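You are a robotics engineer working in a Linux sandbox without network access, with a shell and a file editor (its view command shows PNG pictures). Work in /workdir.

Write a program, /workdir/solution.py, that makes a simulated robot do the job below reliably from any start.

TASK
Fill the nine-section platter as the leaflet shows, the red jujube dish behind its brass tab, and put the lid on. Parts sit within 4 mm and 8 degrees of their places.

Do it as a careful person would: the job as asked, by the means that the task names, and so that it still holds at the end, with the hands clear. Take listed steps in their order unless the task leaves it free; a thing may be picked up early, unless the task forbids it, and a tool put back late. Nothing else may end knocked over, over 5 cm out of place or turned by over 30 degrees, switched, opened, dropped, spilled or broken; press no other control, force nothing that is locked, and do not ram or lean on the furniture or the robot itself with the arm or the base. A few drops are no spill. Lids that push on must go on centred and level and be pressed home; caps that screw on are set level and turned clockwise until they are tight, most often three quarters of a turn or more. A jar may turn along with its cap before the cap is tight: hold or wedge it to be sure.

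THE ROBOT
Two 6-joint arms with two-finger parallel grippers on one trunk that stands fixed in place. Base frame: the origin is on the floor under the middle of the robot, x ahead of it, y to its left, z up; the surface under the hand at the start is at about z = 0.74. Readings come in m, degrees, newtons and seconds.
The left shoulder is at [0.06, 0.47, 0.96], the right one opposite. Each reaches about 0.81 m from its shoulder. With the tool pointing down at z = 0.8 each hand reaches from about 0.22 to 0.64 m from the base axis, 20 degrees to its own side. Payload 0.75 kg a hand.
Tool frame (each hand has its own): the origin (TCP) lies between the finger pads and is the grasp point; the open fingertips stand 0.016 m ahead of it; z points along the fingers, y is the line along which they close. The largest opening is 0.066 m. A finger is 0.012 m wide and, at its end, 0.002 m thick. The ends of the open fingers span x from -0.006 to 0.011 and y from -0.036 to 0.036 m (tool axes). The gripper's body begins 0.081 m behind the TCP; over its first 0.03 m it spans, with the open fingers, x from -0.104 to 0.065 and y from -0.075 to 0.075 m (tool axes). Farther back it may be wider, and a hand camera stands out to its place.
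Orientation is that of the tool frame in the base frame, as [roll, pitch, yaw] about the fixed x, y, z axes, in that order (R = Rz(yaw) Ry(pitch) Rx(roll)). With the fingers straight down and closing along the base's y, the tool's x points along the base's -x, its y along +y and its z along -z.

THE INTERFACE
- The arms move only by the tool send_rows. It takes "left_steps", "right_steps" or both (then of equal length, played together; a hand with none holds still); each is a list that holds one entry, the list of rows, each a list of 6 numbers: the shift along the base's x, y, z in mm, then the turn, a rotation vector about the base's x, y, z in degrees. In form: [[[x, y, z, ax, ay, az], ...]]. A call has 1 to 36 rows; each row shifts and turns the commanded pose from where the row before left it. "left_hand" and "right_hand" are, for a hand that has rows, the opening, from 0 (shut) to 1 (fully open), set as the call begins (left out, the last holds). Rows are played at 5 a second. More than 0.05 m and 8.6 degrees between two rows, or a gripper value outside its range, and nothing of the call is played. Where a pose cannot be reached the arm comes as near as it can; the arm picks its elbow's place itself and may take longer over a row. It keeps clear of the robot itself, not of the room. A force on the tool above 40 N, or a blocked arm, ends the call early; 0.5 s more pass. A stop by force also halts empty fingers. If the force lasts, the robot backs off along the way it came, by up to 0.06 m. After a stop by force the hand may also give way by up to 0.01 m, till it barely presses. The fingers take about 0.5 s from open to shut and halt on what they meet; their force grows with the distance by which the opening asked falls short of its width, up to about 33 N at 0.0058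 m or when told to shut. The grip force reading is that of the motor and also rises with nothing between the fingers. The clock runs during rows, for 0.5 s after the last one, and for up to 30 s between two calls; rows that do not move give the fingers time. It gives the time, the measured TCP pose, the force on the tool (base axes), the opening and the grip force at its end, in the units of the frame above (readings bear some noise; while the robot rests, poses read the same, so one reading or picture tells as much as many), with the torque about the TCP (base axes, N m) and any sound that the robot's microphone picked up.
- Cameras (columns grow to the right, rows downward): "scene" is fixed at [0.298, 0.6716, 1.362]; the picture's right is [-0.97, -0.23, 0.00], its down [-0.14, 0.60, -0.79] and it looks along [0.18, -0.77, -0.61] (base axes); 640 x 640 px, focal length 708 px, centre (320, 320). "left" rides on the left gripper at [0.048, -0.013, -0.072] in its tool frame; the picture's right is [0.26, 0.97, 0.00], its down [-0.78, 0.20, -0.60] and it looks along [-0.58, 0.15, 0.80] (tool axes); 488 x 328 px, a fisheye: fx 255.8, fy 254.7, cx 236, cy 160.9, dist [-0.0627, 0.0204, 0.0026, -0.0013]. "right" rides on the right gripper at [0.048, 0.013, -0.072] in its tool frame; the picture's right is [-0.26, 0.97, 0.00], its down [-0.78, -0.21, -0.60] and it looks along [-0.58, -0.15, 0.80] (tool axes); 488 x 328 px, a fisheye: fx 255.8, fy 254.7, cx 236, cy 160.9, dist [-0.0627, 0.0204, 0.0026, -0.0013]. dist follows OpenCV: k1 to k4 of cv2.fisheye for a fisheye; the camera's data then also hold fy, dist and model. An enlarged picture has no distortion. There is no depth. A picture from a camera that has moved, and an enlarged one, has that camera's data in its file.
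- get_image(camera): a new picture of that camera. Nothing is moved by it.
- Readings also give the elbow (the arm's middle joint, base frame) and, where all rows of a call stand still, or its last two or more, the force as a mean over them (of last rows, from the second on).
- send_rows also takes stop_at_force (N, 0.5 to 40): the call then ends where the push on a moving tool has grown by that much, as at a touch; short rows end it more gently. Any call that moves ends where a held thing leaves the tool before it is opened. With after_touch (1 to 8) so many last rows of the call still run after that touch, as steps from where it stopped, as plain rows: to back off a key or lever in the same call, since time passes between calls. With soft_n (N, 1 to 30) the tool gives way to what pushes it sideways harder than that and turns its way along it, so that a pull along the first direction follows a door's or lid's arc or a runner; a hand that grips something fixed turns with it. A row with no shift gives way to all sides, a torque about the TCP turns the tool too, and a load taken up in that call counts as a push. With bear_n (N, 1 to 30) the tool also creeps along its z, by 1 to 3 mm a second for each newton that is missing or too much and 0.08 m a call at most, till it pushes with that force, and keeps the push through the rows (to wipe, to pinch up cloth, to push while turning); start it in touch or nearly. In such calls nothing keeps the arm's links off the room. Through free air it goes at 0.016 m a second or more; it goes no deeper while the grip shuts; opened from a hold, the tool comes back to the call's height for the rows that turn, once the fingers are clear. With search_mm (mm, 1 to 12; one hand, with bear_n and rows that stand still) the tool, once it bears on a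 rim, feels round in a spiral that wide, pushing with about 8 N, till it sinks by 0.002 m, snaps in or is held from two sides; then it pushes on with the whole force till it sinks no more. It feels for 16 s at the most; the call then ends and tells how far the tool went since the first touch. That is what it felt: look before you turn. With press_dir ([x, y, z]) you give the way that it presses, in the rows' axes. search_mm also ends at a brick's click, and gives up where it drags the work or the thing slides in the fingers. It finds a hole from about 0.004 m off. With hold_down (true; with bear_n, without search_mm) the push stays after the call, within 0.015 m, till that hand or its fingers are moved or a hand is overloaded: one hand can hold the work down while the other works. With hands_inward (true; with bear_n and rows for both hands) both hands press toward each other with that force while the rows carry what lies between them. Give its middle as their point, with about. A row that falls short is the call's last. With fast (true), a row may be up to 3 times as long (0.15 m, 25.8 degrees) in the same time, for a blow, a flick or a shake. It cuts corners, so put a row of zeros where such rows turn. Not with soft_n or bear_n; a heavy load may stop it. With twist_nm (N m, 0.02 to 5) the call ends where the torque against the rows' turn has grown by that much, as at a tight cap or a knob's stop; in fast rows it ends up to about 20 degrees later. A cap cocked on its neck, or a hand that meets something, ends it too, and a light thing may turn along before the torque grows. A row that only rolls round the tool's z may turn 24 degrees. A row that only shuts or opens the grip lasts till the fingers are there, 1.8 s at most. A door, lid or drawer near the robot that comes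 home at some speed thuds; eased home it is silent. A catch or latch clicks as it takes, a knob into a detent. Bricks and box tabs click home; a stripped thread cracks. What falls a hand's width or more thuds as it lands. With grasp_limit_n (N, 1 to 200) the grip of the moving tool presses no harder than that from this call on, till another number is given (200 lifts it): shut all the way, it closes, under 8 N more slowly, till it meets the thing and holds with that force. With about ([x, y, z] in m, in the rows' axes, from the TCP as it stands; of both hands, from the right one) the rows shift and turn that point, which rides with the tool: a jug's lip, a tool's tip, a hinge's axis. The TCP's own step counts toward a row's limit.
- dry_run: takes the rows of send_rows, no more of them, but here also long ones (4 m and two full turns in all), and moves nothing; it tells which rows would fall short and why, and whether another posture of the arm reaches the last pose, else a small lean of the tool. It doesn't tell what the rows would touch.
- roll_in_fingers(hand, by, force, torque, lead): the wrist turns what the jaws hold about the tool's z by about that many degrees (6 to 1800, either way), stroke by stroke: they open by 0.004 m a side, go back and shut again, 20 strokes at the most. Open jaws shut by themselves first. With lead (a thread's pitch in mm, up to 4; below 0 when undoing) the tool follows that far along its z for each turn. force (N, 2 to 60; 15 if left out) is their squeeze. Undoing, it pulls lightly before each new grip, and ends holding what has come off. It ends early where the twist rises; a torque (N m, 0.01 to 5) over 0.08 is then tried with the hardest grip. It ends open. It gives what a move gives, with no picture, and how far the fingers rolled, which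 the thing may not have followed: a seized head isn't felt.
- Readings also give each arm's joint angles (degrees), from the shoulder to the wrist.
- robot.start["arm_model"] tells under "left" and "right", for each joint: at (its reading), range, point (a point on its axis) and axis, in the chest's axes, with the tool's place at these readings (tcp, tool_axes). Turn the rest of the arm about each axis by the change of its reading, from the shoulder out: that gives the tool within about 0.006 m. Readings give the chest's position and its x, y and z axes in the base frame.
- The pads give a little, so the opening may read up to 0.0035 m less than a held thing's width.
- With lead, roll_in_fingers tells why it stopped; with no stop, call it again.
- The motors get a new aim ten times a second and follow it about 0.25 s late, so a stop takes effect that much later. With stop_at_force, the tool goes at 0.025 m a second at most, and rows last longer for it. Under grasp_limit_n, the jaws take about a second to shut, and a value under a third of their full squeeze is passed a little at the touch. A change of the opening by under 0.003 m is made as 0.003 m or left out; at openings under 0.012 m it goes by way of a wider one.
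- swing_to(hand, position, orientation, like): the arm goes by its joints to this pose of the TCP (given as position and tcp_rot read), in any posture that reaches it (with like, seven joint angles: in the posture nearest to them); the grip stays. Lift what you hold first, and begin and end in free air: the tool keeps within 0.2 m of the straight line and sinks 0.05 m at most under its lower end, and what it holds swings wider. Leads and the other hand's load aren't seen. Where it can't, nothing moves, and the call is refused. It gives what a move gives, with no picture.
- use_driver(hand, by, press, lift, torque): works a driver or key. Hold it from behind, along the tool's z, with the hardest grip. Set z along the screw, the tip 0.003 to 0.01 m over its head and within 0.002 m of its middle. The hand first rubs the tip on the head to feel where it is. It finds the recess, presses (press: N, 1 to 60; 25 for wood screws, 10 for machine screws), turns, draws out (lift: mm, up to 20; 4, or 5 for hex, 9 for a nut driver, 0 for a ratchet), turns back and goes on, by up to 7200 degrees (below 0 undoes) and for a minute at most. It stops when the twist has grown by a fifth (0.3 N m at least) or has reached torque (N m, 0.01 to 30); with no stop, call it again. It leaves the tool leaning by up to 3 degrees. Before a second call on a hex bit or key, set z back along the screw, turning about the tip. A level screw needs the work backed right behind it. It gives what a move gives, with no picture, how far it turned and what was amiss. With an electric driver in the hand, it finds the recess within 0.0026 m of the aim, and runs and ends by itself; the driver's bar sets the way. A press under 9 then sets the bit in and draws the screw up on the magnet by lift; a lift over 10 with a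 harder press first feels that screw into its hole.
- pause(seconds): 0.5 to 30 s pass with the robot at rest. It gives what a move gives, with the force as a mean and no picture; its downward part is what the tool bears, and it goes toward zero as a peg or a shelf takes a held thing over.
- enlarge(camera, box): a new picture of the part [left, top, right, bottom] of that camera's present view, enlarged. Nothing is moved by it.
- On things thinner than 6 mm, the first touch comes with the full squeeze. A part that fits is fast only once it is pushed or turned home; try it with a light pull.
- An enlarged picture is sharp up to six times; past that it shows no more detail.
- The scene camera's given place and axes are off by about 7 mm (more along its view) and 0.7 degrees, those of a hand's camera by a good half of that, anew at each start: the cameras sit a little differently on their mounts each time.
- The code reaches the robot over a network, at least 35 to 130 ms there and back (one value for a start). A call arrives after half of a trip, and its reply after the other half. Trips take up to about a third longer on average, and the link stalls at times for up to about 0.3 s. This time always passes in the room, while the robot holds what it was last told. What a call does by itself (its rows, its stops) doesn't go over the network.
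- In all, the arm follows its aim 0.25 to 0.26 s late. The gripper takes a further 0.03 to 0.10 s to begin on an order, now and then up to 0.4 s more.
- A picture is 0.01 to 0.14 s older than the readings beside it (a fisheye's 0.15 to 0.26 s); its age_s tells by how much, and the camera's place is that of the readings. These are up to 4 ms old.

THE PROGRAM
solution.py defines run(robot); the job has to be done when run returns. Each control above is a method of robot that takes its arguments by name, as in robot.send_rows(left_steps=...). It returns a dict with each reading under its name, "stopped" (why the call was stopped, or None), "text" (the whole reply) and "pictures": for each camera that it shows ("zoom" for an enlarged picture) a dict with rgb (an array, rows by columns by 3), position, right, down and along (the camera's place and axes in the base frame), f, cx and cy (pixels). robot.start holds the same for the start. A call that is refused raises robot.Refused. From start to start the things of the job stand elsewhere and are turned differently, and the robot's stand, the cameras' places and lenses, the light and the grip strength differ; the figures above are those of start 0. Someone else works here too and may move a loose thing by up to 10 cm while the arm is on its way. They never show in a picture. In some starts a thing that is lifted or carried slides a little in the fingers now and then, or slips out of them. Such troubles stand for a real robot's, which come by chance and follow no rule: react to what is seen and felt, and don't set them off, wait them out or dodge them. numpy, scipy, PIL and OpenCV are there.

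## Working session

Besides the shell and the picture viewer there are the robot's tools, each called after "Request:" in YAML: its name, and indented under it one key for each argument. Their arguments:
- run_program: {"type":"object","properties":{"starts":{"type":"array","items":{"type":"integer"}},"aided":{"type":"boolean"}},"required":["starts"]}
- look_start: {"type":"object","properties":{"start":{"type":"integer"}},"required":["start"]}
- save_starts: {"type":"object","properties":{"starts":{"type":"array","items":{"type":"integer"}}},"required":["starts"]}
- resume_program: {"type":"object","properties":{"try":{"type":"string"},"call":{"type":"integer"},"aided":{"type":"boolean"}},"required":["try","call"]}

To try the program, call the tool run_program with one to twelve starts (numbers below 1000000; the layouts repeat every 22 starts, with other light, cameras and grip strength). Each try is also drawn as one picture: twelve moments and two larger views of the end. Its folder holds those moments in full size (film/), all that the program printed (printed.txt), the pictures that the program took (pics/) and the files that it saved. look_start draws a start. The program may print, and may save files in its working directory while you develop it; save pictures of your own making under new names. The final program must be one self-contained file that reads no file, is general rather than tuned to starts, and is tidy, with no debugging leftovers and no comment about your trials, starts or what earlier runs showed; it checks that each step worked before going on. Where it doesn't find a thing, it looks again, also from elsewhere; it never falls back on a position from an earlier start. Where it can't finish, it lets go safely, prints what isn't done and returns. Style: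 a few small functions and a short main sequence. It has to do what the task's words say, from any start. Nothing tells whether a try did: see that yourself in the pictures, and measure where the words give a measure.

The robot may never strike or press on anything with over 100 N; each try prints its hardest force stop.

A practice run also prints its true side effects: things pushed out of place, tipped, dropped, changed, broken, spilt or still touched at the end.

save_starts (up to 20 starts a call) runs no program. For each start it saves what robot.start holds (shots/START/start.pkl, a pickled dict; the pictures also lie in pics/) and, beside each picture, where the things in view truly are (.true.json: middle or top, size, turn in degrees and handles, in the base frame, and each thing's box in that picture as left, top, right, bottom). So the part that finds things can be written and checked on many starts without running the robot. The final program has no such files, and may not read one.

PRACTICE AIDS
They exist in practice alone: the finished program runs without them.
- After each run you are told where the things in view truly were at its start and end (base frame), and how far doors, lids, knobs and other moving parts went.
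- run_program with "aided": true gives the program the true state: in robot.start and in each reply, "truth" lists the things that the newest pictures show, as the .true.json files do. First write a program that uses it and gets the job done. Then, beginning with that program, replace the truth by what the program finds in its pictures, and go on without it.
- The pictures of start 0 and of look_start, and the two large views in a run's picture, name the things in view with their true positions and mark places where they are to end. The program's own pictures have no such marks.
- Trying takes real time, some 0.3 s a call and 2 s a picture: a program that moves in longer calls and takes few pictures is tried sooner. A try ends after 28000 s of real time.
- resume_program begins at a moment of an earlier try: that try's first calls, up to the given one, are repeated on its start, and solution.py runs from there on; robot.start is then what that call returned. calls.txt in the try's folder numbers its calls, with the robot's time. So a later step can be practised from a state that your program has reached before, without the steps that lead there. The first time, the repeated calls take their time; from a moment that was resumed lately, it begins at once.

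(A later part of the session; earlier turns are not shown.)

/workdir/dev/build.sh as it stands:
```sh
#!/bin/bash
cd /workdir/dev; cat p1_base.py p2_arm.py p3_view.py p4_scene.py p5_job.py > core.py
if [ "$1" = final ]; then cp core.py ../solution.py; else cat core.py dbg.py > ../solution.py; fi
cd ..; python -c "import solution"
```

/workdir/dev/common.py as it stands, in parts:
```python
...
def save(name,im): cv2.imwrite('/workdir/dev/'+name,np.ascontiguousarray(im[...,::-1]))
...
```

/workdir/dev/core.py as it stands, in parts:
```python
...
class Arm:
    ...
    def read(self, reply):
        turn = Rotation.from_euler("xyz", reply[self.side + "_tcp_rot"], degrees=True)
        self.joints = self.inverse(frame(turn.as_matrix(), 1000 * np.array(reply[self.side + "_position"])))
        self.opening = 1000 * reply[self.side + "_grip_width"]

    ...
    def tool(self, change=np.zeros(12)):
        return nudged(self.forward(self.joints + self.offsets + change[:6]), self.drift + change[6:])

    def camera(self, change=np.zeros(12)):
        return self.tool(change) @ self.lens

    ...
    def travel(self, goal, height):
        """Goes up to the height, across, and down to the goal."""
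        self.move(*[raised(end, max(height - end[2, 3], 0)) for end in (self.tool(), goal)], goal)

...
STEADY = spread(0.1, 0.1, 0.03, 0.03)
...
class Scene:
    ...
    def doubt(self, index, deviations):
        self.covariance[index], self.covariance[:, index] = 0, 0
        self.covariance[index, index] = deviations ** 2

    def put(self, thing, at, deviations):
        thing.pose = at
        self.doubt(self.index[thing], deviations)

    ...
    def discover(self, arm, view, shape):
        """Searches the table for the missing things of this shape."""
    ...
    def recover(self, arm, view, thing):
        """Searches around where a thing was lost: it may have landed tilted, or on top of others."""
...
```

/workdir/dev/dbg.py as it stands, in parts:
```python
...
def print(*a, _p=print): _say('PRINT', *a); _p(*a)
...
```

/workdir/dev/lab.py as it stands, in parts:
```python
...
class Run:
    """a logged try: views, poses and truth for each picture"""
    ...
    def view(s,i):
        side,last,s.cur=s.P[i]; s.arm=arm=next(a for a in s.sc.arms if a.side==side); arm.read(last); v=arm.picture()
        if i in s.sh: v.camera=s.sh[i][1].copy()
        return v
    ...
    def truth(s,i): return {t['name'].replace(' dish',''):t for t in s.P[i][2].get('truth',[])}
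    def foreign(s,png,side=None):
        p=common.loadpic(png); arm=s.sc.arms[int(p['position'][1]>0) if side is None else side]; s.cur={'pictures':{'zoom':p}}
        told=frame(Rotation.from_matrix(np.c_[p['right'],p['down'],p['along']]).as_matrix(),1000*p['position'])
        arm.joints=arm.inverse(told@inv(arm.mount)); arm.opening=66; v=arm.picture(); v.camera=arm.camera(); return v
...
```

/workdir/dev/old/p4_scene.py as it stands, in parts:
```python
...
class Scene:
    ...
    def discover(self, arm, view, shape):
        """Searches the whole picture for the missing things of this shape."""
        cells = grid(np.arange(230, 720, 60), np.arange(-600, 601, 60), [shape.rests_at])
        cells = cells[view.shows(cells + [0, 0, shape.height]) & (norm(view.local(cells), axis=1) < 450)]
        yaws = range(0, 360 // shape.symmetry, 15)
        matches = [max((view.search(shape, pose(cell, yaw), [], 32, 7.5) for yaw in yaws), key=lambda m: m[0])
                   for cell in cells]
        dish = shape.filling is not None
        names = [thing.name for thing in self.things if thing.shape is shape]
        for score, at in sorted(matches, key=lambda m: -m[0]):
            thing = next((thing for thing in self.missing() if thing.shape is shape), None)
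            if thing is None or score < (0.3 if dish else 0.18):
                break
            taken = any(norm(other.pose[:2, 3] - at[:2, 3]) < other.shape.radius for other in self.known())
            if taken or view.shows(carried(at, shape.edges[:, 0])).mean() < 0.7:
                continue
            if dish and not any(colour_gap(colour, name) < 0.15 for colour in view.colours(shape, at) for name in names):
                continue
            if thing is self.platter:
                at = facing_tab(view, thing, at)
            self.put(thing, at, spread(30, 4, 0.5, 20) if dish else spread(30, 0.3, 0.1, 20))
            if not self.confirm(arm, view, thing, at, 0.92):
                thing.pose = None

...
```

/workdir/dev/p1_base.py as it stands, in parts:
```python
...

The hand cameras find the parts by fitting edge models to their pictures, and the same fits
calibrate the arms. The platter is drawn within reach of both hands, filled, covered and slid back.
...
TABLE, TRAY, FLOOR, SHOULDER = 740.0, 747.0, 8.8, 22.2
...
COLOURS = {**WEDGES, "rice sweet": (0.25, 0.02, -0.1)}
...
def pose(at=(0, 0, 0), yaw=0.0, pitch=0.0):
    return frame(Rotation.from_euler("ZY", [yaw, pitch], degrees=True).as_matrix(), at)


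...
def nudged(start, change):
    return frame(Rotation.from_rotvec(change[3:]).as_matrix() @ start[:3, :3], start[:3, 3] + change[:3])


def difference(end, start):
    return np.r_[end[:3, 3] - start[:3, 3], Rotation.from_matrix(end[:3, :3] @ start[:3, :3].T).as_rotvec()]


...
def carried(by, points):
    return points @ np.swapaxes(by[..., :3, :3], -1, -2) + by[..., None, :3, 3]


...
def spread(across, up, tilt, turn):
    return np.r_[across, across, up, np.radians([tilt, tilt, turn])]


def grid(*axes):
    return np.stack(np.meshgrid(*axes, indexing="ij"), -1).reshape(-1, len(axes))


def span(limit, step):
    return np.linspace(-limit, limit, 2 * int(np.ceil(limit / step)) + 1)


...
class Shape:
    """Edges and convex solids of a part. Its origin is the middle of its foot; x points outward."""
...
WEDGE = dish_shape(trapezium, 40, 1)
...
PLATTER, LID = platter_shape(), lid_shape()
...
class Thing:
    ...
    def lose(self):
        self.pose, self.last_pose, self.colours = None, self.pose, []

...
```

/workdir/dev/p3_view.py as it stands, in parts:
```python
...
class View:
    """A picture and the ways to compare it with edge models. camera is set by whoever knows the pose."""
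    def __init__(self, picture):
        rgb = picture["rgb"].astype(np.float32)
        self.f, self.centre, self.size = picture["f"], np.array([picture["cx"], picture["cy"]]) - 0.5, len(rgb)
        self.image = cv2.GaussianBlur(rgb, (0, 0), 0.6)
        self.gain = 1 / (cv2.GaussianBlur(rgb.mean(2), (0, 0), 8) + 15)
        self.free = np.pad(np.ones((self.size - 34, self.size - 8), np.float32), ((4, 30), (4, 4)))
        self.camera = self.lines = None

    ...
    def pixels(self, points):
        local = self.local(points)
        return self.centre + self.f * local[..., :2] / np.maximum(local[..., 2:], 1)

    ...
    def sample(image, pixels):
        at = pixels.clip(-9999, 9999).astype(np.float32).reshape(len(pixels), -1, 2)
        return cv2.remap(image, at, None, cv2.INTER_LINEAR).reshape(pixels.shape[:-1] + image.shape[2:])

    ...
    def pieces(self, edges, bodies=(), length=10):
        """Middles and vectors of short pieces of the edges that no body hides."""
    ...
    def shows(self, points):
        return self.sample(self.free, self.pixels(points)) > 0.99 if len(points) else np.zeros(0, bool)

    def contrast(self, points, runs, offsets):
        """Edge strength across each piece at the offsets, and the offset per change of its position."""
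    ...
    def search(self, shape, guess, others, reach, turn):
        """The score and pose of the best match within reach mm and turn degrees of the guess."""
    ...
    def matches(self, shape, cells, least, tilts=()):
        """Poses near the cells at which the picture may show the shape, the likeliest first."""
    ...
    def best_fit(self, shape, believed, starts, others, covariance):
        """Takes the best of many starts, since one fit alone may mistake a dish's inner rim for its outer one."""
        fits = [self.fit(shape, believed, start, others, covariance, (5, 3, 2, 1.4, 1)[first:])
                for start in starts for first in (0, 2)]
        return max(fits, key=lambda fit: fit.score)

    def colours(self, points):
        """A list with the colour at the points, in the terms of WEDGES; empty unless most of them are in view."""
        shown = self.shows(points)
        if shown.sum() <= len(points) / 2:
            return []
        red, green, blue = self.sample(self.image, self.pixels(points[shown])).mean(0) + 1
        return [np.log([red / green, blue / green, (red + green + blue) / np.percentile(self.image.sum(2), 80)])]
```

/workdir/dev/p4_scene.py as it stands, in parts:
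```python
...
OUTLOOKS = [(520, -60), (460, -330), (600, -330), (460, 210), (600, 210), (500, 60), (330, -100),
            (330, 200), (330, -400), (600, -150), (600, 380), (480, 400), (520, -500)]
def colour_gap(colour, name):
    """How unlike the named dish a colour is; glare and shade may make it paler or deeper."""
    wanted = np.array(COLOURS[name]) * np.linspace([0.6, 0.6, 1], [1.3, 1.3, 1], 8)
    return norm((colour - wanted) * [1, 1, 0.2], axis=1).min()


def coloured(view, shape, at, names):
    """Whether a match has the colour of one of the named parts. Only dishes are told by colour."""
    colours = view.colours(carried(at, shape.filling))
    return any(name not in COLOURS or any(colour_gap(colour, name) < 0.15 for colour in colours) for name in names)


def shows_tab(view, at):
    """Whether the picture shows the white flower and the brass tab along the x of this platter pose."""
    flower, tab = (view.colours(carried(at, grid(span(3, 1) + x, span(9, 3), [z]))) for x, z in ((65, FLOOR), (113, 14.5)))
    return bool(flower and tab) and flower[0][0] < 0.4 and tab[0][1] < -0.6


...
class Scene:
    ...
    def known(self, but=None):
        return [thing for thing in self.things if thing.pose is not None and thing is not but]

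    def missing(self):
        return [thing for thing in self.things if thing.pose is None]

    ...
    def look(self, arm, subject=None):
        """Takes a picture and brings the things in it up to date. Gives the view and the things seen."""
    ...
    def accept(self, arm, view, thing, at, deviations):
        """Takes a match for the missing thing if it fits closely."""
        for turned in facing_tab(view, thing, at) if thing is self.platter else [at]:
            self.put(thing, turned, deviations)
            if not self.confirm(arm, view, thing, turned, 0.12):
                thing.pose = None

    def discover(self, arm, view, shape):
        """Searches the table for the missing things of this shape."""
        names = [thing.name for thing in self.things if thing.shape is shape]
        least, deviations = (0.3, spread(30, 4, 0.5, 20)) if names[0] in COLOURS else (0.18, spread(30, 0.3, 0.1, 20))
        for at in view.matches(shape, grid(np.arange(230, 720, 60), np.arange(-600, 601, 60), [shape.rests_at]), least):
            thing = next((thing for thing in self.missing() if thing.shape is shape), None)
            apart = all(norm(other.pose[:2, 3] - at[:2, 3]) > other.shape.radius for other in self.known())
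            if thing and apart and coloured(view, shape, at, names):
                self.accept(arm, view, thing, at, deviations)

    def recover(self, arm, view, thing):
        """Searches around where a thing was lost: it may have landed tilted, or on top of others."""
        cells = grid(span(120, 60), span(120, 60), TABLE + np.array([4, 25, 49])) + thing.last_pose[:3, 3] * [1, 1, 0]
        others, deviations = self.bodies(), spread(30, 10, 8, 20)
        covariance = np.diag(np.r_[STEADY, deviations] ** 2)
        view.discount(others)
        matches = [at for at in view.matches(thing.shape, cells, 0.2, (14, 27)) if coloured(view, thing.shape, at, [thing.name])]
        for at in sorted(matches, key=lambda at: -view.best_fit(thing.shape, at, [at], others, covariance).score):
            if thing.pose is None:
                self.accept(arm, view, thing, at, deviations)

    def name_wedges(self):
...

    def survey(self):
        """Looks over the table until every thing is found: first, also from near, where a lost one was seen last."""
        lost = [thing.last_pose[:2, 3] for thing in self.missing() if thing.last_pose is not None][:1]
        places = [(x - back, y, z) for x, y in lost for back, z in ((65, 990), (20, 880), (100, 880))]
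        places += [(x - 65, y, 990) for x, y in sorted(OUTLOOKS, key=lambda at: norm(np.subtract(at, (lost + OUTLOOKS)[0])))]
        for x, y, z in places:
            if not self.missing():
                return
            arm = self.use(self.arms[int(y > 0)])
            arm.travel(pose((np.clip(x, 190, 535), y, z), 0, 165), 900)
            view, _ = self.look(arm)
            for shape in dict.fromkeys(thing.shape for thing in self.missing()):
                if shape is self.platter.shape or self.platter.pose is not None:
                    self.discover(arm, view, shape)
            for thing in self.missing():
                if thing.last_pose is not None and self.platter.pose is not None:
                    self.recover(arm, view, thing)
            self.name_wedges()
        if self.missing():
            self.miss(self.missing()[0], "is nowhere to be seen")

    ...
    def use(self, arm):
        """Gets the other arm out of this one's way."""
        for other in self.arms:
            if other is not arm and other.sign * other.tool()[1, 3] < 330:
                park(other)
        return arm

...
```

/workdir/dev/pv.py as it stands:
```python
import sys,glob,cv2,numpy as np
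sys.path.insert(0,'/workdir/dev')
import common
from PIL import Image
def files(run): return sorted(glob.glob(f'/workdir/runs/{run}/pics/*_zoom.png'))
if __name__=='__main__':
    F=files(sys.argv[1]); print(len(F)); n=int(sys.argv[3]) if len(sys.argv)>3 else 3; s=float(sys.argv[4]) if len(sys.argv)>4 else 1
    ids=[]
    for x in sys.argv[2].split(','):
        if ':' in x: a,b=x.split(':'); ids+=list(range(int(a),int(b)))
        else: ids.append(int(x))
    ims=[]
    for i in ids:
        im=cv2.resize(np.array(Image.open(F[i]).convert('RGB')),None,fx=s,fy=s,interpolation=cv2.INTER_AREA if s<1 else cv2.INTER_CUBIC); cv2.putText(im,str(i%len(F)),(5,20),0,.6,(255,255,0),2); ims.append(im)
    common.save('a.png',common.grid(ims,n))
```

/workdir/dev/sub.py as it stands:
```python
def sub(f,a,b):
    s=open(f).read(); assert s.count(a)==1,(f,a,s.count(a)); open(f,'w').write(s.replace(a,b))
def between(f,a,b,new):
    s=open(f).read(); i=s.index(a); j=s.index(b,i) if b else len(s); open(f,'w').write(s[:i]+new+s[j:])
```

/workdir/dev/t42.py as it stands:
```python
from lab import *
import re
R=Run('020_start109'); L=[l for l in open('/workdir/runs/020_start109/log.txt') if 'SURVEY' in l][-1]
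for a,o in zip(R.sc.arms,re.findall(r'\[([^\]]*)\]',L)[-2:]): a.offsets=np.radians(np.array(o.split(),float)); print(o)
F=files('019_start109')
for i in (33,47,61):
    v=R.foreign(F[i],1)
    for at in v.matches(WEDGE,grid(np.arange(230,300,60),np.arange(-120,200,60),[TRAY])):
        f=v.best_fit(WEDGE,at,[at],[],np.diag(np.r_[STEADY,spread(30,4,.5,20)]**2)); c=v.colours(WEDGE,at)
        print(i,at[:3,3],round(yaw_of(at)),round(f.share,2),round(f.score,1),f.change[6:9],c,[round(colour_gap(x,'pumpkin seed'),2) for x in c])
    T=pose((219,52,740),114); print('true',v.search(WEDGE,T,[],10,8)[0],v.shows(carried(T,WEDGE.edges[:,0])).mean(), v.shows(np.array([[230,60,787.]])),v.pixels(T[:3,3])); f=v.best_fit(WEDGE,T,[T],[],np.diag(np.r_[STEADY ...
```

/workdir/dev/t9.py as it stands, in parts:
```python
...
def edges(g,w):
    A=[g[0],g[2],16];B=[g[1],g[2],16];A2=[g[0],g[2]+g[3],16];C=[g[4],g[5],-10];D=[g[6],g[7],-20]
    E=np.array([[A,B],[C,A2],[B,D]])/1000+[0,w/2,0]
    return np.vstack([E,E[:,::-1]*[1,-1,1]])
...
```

```bash
cd /workdir/dev; cat >> lab.py <<'EOF'
def scene_at(R,i):
    """a Scene as it stood after picture i"""
    v=R.view(i); sc=R.sc; arm=R.arm; x=R.sh[i]
    arm.offsets=np.zeros(6); arm.drift=np.zeros(6); arm.drift=difference(x[1]@inv(arm.lens),arm.tool())
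    sc.platter.shape=PLATTER if len(x[3])==len(PLATTER.edges) else Shape(x[3],x[4],1,TABLE)
    if not hasattr(R,'all'): R.all=list(sc.things)
    P={t[0]:t[1] for t in x[2]}; sc.things=[t for t in R.all if t.name in P]; sc.covariance[:]=0
    for t in sc.things: sc.put(t,P[t.name].copy(),spread(2,1,.3,1)); t.colours=[]
    sc.doubt(sc.index[arm],np.r_[np.radians([.2]*6),spread(1.5,2,.5,.3)]); v.camera=arm.camera()
    return sc,arm,v
EOF
cat > t45.py <<'EOF'
from lab import *
import sys,random,core
from multiprocessing import Pool
LAST={}
f0=View.best_fit
def bf(s,*a): LAST['f']=f0(s,*a); return LAST['f']
View.best_fit=bf
def work(run):
    R=Run(run); rnd=random.Random(run); out=[]
    c=[i for i in R.sh if R.view(i) and R.arm.opening>64 and 880<R.sh[i][1][2,3]<960 and R.sh[i][1][2,2]<-0.5 and any(t[0]=='platter' for t in R.sh[i][2]) and len(R.sh[i][2])>4] 
    for i in rnd.sample(c,min(4,len(c))):
        for kind in 'pn':
            sc,arm,v=scene_at(R,i); T=R.truth(i); D=[t for t in sc.things if t.name in COLOURS]
            vis={t:v.shows(carried(t.pose,t.shape.edges[:,0])).mean() for t in D}
            d=v.camera[:3,:3]@[0,-.45,1]; spot=v.camera[:3,3]+d*(765-v.camera[2,3])/d[2]
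            if kind=='p':
                L=[t for t in D if vis[t]>.8 and norm(t.pose[:2,3]-spot[:2])<130]
                if not L: continue
                t=rnd.choice(L)
            else:
                L=[t for t in D if vis[t]==0]; H=[t for t in L if t.name in('jujube','chestnut','black bean','pine nut','persimmon')]
                if not L: continue
                t=rnd.choice(H or L)
            true=t.pose; t.lose(); t.last_pose=pose(spot); t0=time.time(); how='d'
            sc.discover(arm,v,t.shape)
            if t.pose is None: how='r'; sc.recover(arm,v,t)
            if t.pose is None: res='none'
            else:
                e=difference(t.pose,true); p=2*np.pi/t.shape.symmetry; ok=norm(e[:2])<12 and abs((e[5]+p/2)%p-p/2)<.2
                res=('ok' if ok else 'FALSE')+f" {how} {LAST['f'].share:.2f}/{LAST['f'].score:.0f}"+('' if ok else f' {t.pose[:3,3].round()} t{np.degrees(np.arccos(t.pose[2,2])):.0f}')
            out.append(f'{kind} {res} {run} {i} {t.name} {time.time()-t0:.0f}s')
    return out
if __name__=='__main__':
    runs=[d.split('/')[3] for d in sorted(glob.glob('/workdir/runs/0[12]*/log.pkl')) if d.split('/')[3][:3] in('015','016','020')]
    with Pool(2) as p: O=sum(p.map(work,runs,1),[])
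    open('o45.txt','w').write('\n'.join(sorted(O))+'\n')
EOF
time python t45.py; cut -d' ' -f1,2 o45.txt | uniq -c; grep -e FALSE -e '^p none' -e 'p ok r' o45.txt
```

```text
Still running in the background as job /tmp/bash_jobs.1000/d1f6f3cdc0c1 (pid 5785).
```

```bash
ps aux --sort=-%cpu | head -4 | cut -c1-150; sleep 400; cat /tmp/bash_jobs.1000/d1f6f3cdc0c1/stdout | head -50
```

```text
USER       PID %CPU %MEM    VSZ   RSS TTY      STAT START   TIME COMMAND
```

```bash
kill -- -$(cat /tmp/bash_jobs.1000/d1f6f3cdc0c1/pid); cd /workdir/dev; python - <<'EOF'
from sub import *
sub('p3_view.py','(red + green + blue) / np.percentile(self.image.sum(2), 80)])]','(red + green + blue) / self.white])]')
sub('p3_view.py','''        self.gain = 1 /''','''        self.white = np.percentile(self.image.sum(2), 80)
        self.gain = 1 /''')
between('p4_scene.py','def coloured(','def shows_tab(','''def candidates(view, shape, names, cells, least, tilts=()):
    """The shape's matches near the cells. A dish's must have the colour of one of the named ones."""
    def coloured(points, within):
        return any(colour_gap(colour, name) < within for colour in view.colours(points) for name in names)

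    if names[0] not in COLOURS:
        return view.matches(shape, cells, least, tilts)
    patches = grid(span(20, 20), span(20, 20), [shape.height])[:, None] + grid(span(8, 4), span(8, 4), [0])
    cells = cells[[any(coloured(cell + patch, 0.2) for patch in patches) for cell in cells]]
    return [at for at in view.matches(shape, cells, least, tilts) if coloured(carried(at, shape.filling), 0.15)]


''')
sub('p4_scene.py','''        for at in view.matches(shape, grid(np.arange(230, 720, 60), np.arange(-600, 601, 60), [shape.rests_at]), least):
            thing = next((thing for thing in self.missing() if thing.shape is shape), None)
            apart = all(norm(other.pose[:2, 3] - at[:2, 3]) > other.shape.radius for other in self.known())
            if thing and apart and coloured(view, shape, at, names):
''','''        cells = grid(np.arange(230, 720, 60), np.arange(-600, 601, 60), [shape.rests_at])
        for at in candidates(view, shape, names, cells, least):
            thing = next((thing for thing in self.missing() if thing.shape is shape), None)
            if thing and all(norm(other.pose[:2, 3] - at[:2, 3]) > other.shape.radius for other in self.known()):
''')
sub('p4_scene.py','matches = [at for at in view.matches(thing.shape, cells, 0.2, (14, 27)) if coloured(view, thing.shape, at, [thing.name])]','matches = candidates(view, thing.shape, [thing.name], cells, 0.2, (14, 27))')
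sub('t45.py',"            out.append(f'{kind} {res} {run} {i} {t.name} {time.time()-t0:.0f}s')","            print(f'{kind} {res} {run} {i} {t.name} {time.time()-t0:.0f}s',flush=True)")
sub('t45.py',"    open('o45.txt','w').write('\\n'.join(sorted(O))+'\\n')\n","")
sub('t45.py',"min(4,len(c))","min(3,len(c))")
EOF
./build.sh; timeout 560 python t45.py > o45.txt; sort o45.txt | cut -d' ' -f1,2 | uniq -c; grep -e FALSE -e '^p none' -e 'p ok r' o45.txt; awk '{print $NF}' o45.txt | sort -n | tr '\n' ' '
```

```text
      1 n none
      1 p FALSE
      2 p ok
p FALSE r 0.87/31 [409. -76. 749.] t22 015_start12 17 persimmon 435s
6s 8s 11s 435s 
```

```bash
cd /workdir/dev; cat > t46.py <<'EOF'
exec(open('t42.py').read().split('for i in (33')[0])
ims=[]
for i in (33,47):
    v=R.foreign(F[i],1); T=pose((219,52,740),114); T=v.search(WEDGE,T,[],10,8)[1]
    f=v.best_fit(WEDGE,T,[T],[],np.diag(np.r_[STEADY,spread(30,4,.5,20)]**2)); T=nudged(T,f.change[6:]); print(f.share,f.score)
    X,d=v.pieces(carried(T,WEDGE.edges),[(WEDGE,T)]); st,_=v.contrast(X,d,span(1.5,.25)); c=v.pixels(carried(T,np.array([[0,0,20.]])))[0].astype(int)
    im=cv2.resize(R.cur['pictures']['zoom']['rgb'][c[1]-50:c[1]+50,c[0]-50:c[0]+50],None,fx=4,fy=4,interpolation=cv2.INTER_CUBIC); ims.append(im.copy())
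    for p,s in zip(v.pixels(X),st.max(1)): cv2.circle(im,tuple(((p-c+50.5)*4).astype(int).tolist()),3,(0,255,255) if s>.04 else (255,0,255),-1)
    ims.append(im); print(np.sort(st.max(1))[:18].round(3).tolist())
common.save('a.png',common.grid(ims,4))
EOF
python t46.py
```

```text
 0.2  0.4 -0.5 -1.4  1.3 -0.3
-0.4  0.3 -0.7  0.3  0.5 -0.9
0.723404255319149 6.585212606803305
[0.0020000000949949026, 0.004999999888241291, 0.006000000052154064, 0.007000000216066837, 0.00800000037997961, 0.008999999612569809, 0.009999999776482582, 0.010999999940395355, 0.010999999940395355, 0.010999999940395355, 0.012000000104308128, 0.014000000432133675, 0.017999999225139618, 0.041999999433755875, 0.041999999433755875, 0.054999999701976776, 0.07199999690055847, 0.0860000029206276]
0.6875 5.924291271484521
[0.006000000052154064, 0.007000000216066837, 0.007000000216066837, 0.00800000037997961, 0.008999999612569809, 0.009999999776482582, 0.010999999940395355, 0.010999999940395355, 0.012000000104308128, 0.013000000268220901, 0.014999999664723873, 0.017999999225139618, 0.027000000700354576, 0.03099999949336052, 0.06499999761581421, 0.07400000095367432, 0.08500000089406967, 0.09399999678134918]
```

View /workdir/dev/a.png

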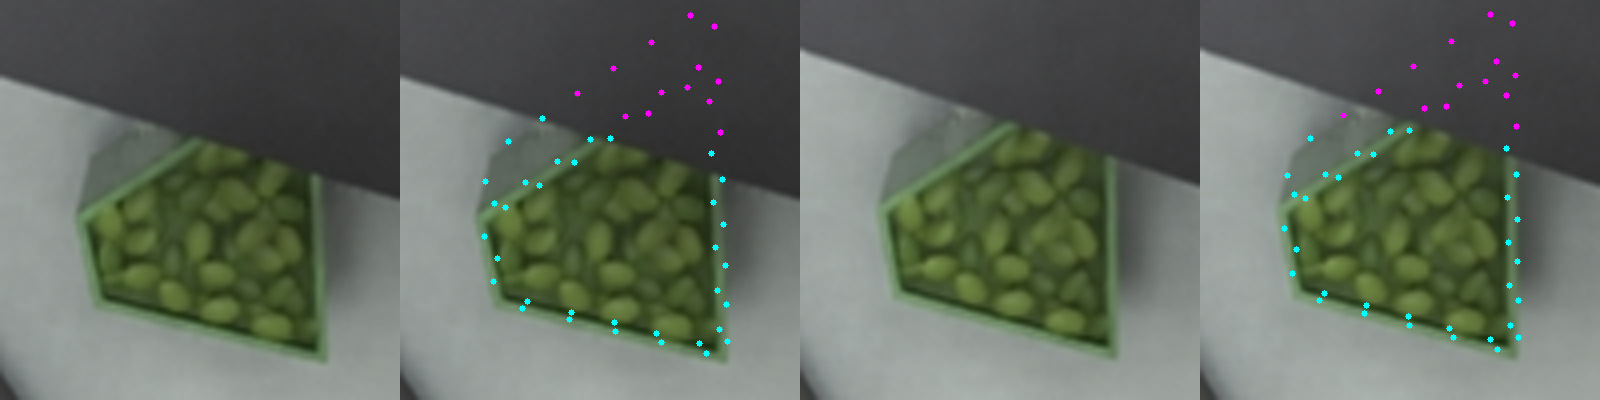

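```bash
cd /workdir/dev; python - <<'EOF'
from sub import *
between('p4_scene.py','    def survey(self)','            view, _ = self.look(arm)','''    def survey(self):
        """Looks over the table until every thing is found, first where a lost one was seen last."""
        places = [thing.last_pose[:2, 3] for thing in self.missing() if thing.last_pose is not None][:1]
        places += sorted(OUTLOOKS, key=lambda place: norm(np.subtract(place, (places + OUTLOOKS)[0])))
        for x, y in places:
            if not self.missing():
                return
            arm = self.use(self.arms[int(y > 0)])
            arm.travel(pose((np.clip(x - 65, 260, 535), y, 990), 0, np.interp(x, (240, 330), (185, 165))), 900)
''')
sub('p4_scene.py','cells, 0.2, (14, 27))','cells, 0.25, (14, 27))')
sub('t45.py',"880<R.sh[i][1][2,3]<960","1000<R.sh[i][1][2,3]")
EOF
./build.sh; timeout 570 python t45.py > o45.txt; sort o45.txt | cut -d' ' -f1,2 | uniq -c; grep -e FALSE -e '^p none' -e 'p ok r' o45.txt; awk '{print $NF}' o45.txt | sort -n | tr '\n' ' '
```

```text
      6 n FALSE
     22 n none
      1 p FALSE
     13 p ok
n FALSE r 0.95/11 [507. 290. 785.] t31 015_start12 7 persimmon 39s
n FALSE r 0.96/6 [576. 298. 769.] t30 015_start15 22 pine nut 49s
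n FALSE r 0.95/5 [551. 301. 747.] t30 015_start15 7 persimmon 42s
p FALSE d 1.00/11 [578. 317. 746.] t0 015_start17 7 pumpkin seed 1s
n FALSE d 1.00/11 [578. 317. 746.] t0 015_start17 7 persimmon 1s
n FALSE r 0.94/6 [415. 303. 743.] t29 015_start7 10 pine nut 34s
n FALSE d 0.97/9 [533. 265. 745.] t0 015_start9 7 persimmon 1s
0s 0s 1s 1s 1s 1s 1s 1s 1s 1s 1s 1s 1s 1s 1s 1s 2s 2s 2s 3s 3s 5s 5s 6s 7s 8s 11s 11s 14s 15s 16s 27s 33s 34s 38s 39s 42s 43s 47s 49s 60s 65s 
```

```bash
cd /workdir/dev; grep -h recover ../runs/01[67]*/log.txt ../runs/020*/log.txt | grep -v 'recover missing' | head; grep -h -A3 'PRINT Trying' ../runs/01[4-7]*/log.txt ../runs/020*/log.txt | grep -c . ; for f in ../runs/01[4-7]*/log.txt ../runs/020*/log.txt; do awk '/PRINT Trying/{p=1} p&&/discover [a-z!]*:/{print $4,$5,$6} /SURVEY/{p=0}' $f; done | grep -v plat | cut -d' ' -f1 | tr '\n' ' '
```

```text
[101 p29] recover pump:1.00/20 missing 0
[64 p18] recover pers:0.98/15 missing 0
239
swee:1.00/11 pump:0.97/15 pine:1.00/18 pine:1.00/15 rice:1.00/17 swee:1.00/12 pump:0.98/17 !rice:0.85/8 !rice:0.86/8 rice:0.93/10 !rice:0.89/7 !rice:0.86/8 rice:0.94/10 !rice:0.85/8 !rice:0.86/8 rice:0.93/10 !rice:0.85/8 !rice:0.86/8 rice:0.94/10 !rice:0.89/8 !rice:0.86/8 rice:0.94/10 !rice:0.85/8 !rice:0.86/8 rice:0.94/10 !rice:0.85/8 !rice:0.86/8 rice:0.94/10 rice:0.98/18 pers:0.98/15 pump:1.00/19 pump:0.94/15 lid:1.00/44 juju:1.00/13 !pump:0.81/4 pump:0.84/4 ches:0.96/18 pump:1.00/20 swee:1.00/9 !pers:0.85/11 gink:1.00/13 gink:1.00/16 gink:1.00/16 blac:1.00/14 
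```

```bash
cd /workdir/dev; python - <<'EOF'
from sub import *
sub('p4_scene.py','''        for at in sorted(matches, key=lambda at: -view.best_fit(thing.shape, at, [at], others, covariance).score):
            if thing.pose is None:
                self.accept(arm, view, thing, at, deviations)
''','''        scores = np.array([view.best_fit(thing.shape, at, [at], others, covariance).score for at in matches])
        for best in np.argsort(-scores):
            if thing.pose is None and scores[best] > 15 * self.proof:
                self.accept(arm, view, thing, matches[best], deviations)
''')
EOF
./build.sh
```

```text
(no output)
```

Request:
run_program:
  starts: [108]
  aided: true

```text
start 108: the program ran to its end; ended at 776 s after 345 calls; force stops 0; side effects: none; picture: runs/021_start108/film.png
truly, at the start (base frame, m): eight-sided platter middle [0.51, -0.09, 0.757], turned -90.0 degrees; jujube dish middle [0.533, 0.108, 0.767], turned -84.0 degrees; pine nut dish middle [0.537, -0.275, 0.767], turned -97.0 degrees; pumpkin seed dish middle [0.433, 0.213, 0.767], turned -85.0 degrees; persimmon dish middle [0.443, -0.271, 0.767], turned -90.0 degrees; black bean dish middle [0.621, 0.223, 0.767], turned -91.0 degrees; ginkgo dish middle [0.439, 0.103, 0.767], turned -85.0 degrees; sweet potato dish middle [0.631, -0.279, 0.767], turned -90.0 degrees; chestnut dish middle [0.527, 0.218, 0.767], turned -91.0 degrees; rice sweet dish middle [0.627, 0.113, 0.775], turned -85.0 degrees; platter lid middle [0.519, -0.47, 0.779], turned -97.0 degrees; slim dish tray middle [0.537, -0.275, 0.745], turned -93.0 degrees; wide dish tray middle [0.53, 0.163, 0.745], turned -87.0 degrees
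truly, at the end (base frame, m): eight-sided platter middle [0.52, -0.089, 0.757], turned -89.0 degrees; jujube dish middle [0.465, -0.09, 0.769], turned -89.0 degrees; pine nut dish middle [0.484, -0.134, 0.769], turned -45.0 degrees; pumpkin seed dish middle [0.529, -0.153, 0.769], turned 1.0 degrees; black bean dish middle [0.592, -0.087, 0.769], turned 91.0 degrees; ginkgo dish middle [0.571, -0.044, 0.769], turned 136.0 degrees; chestnut dish middle [0.482, -0.044, 0.769], turned -134.0 degrees; rice sweet dish middle [0.528, -0.088, 0.777], turned -134.0 degrees; platter lid middle [0.529, -0.089, 0.801], turned 46.0 degrees; slim dish tray middle [0.537, -0.275, 0.745], turned -92.0 degrees; wide dish tray middle [0.53, 0.163, 0.745], turned -87.0 degrees
calls 345 pics 108 cpu 134
```

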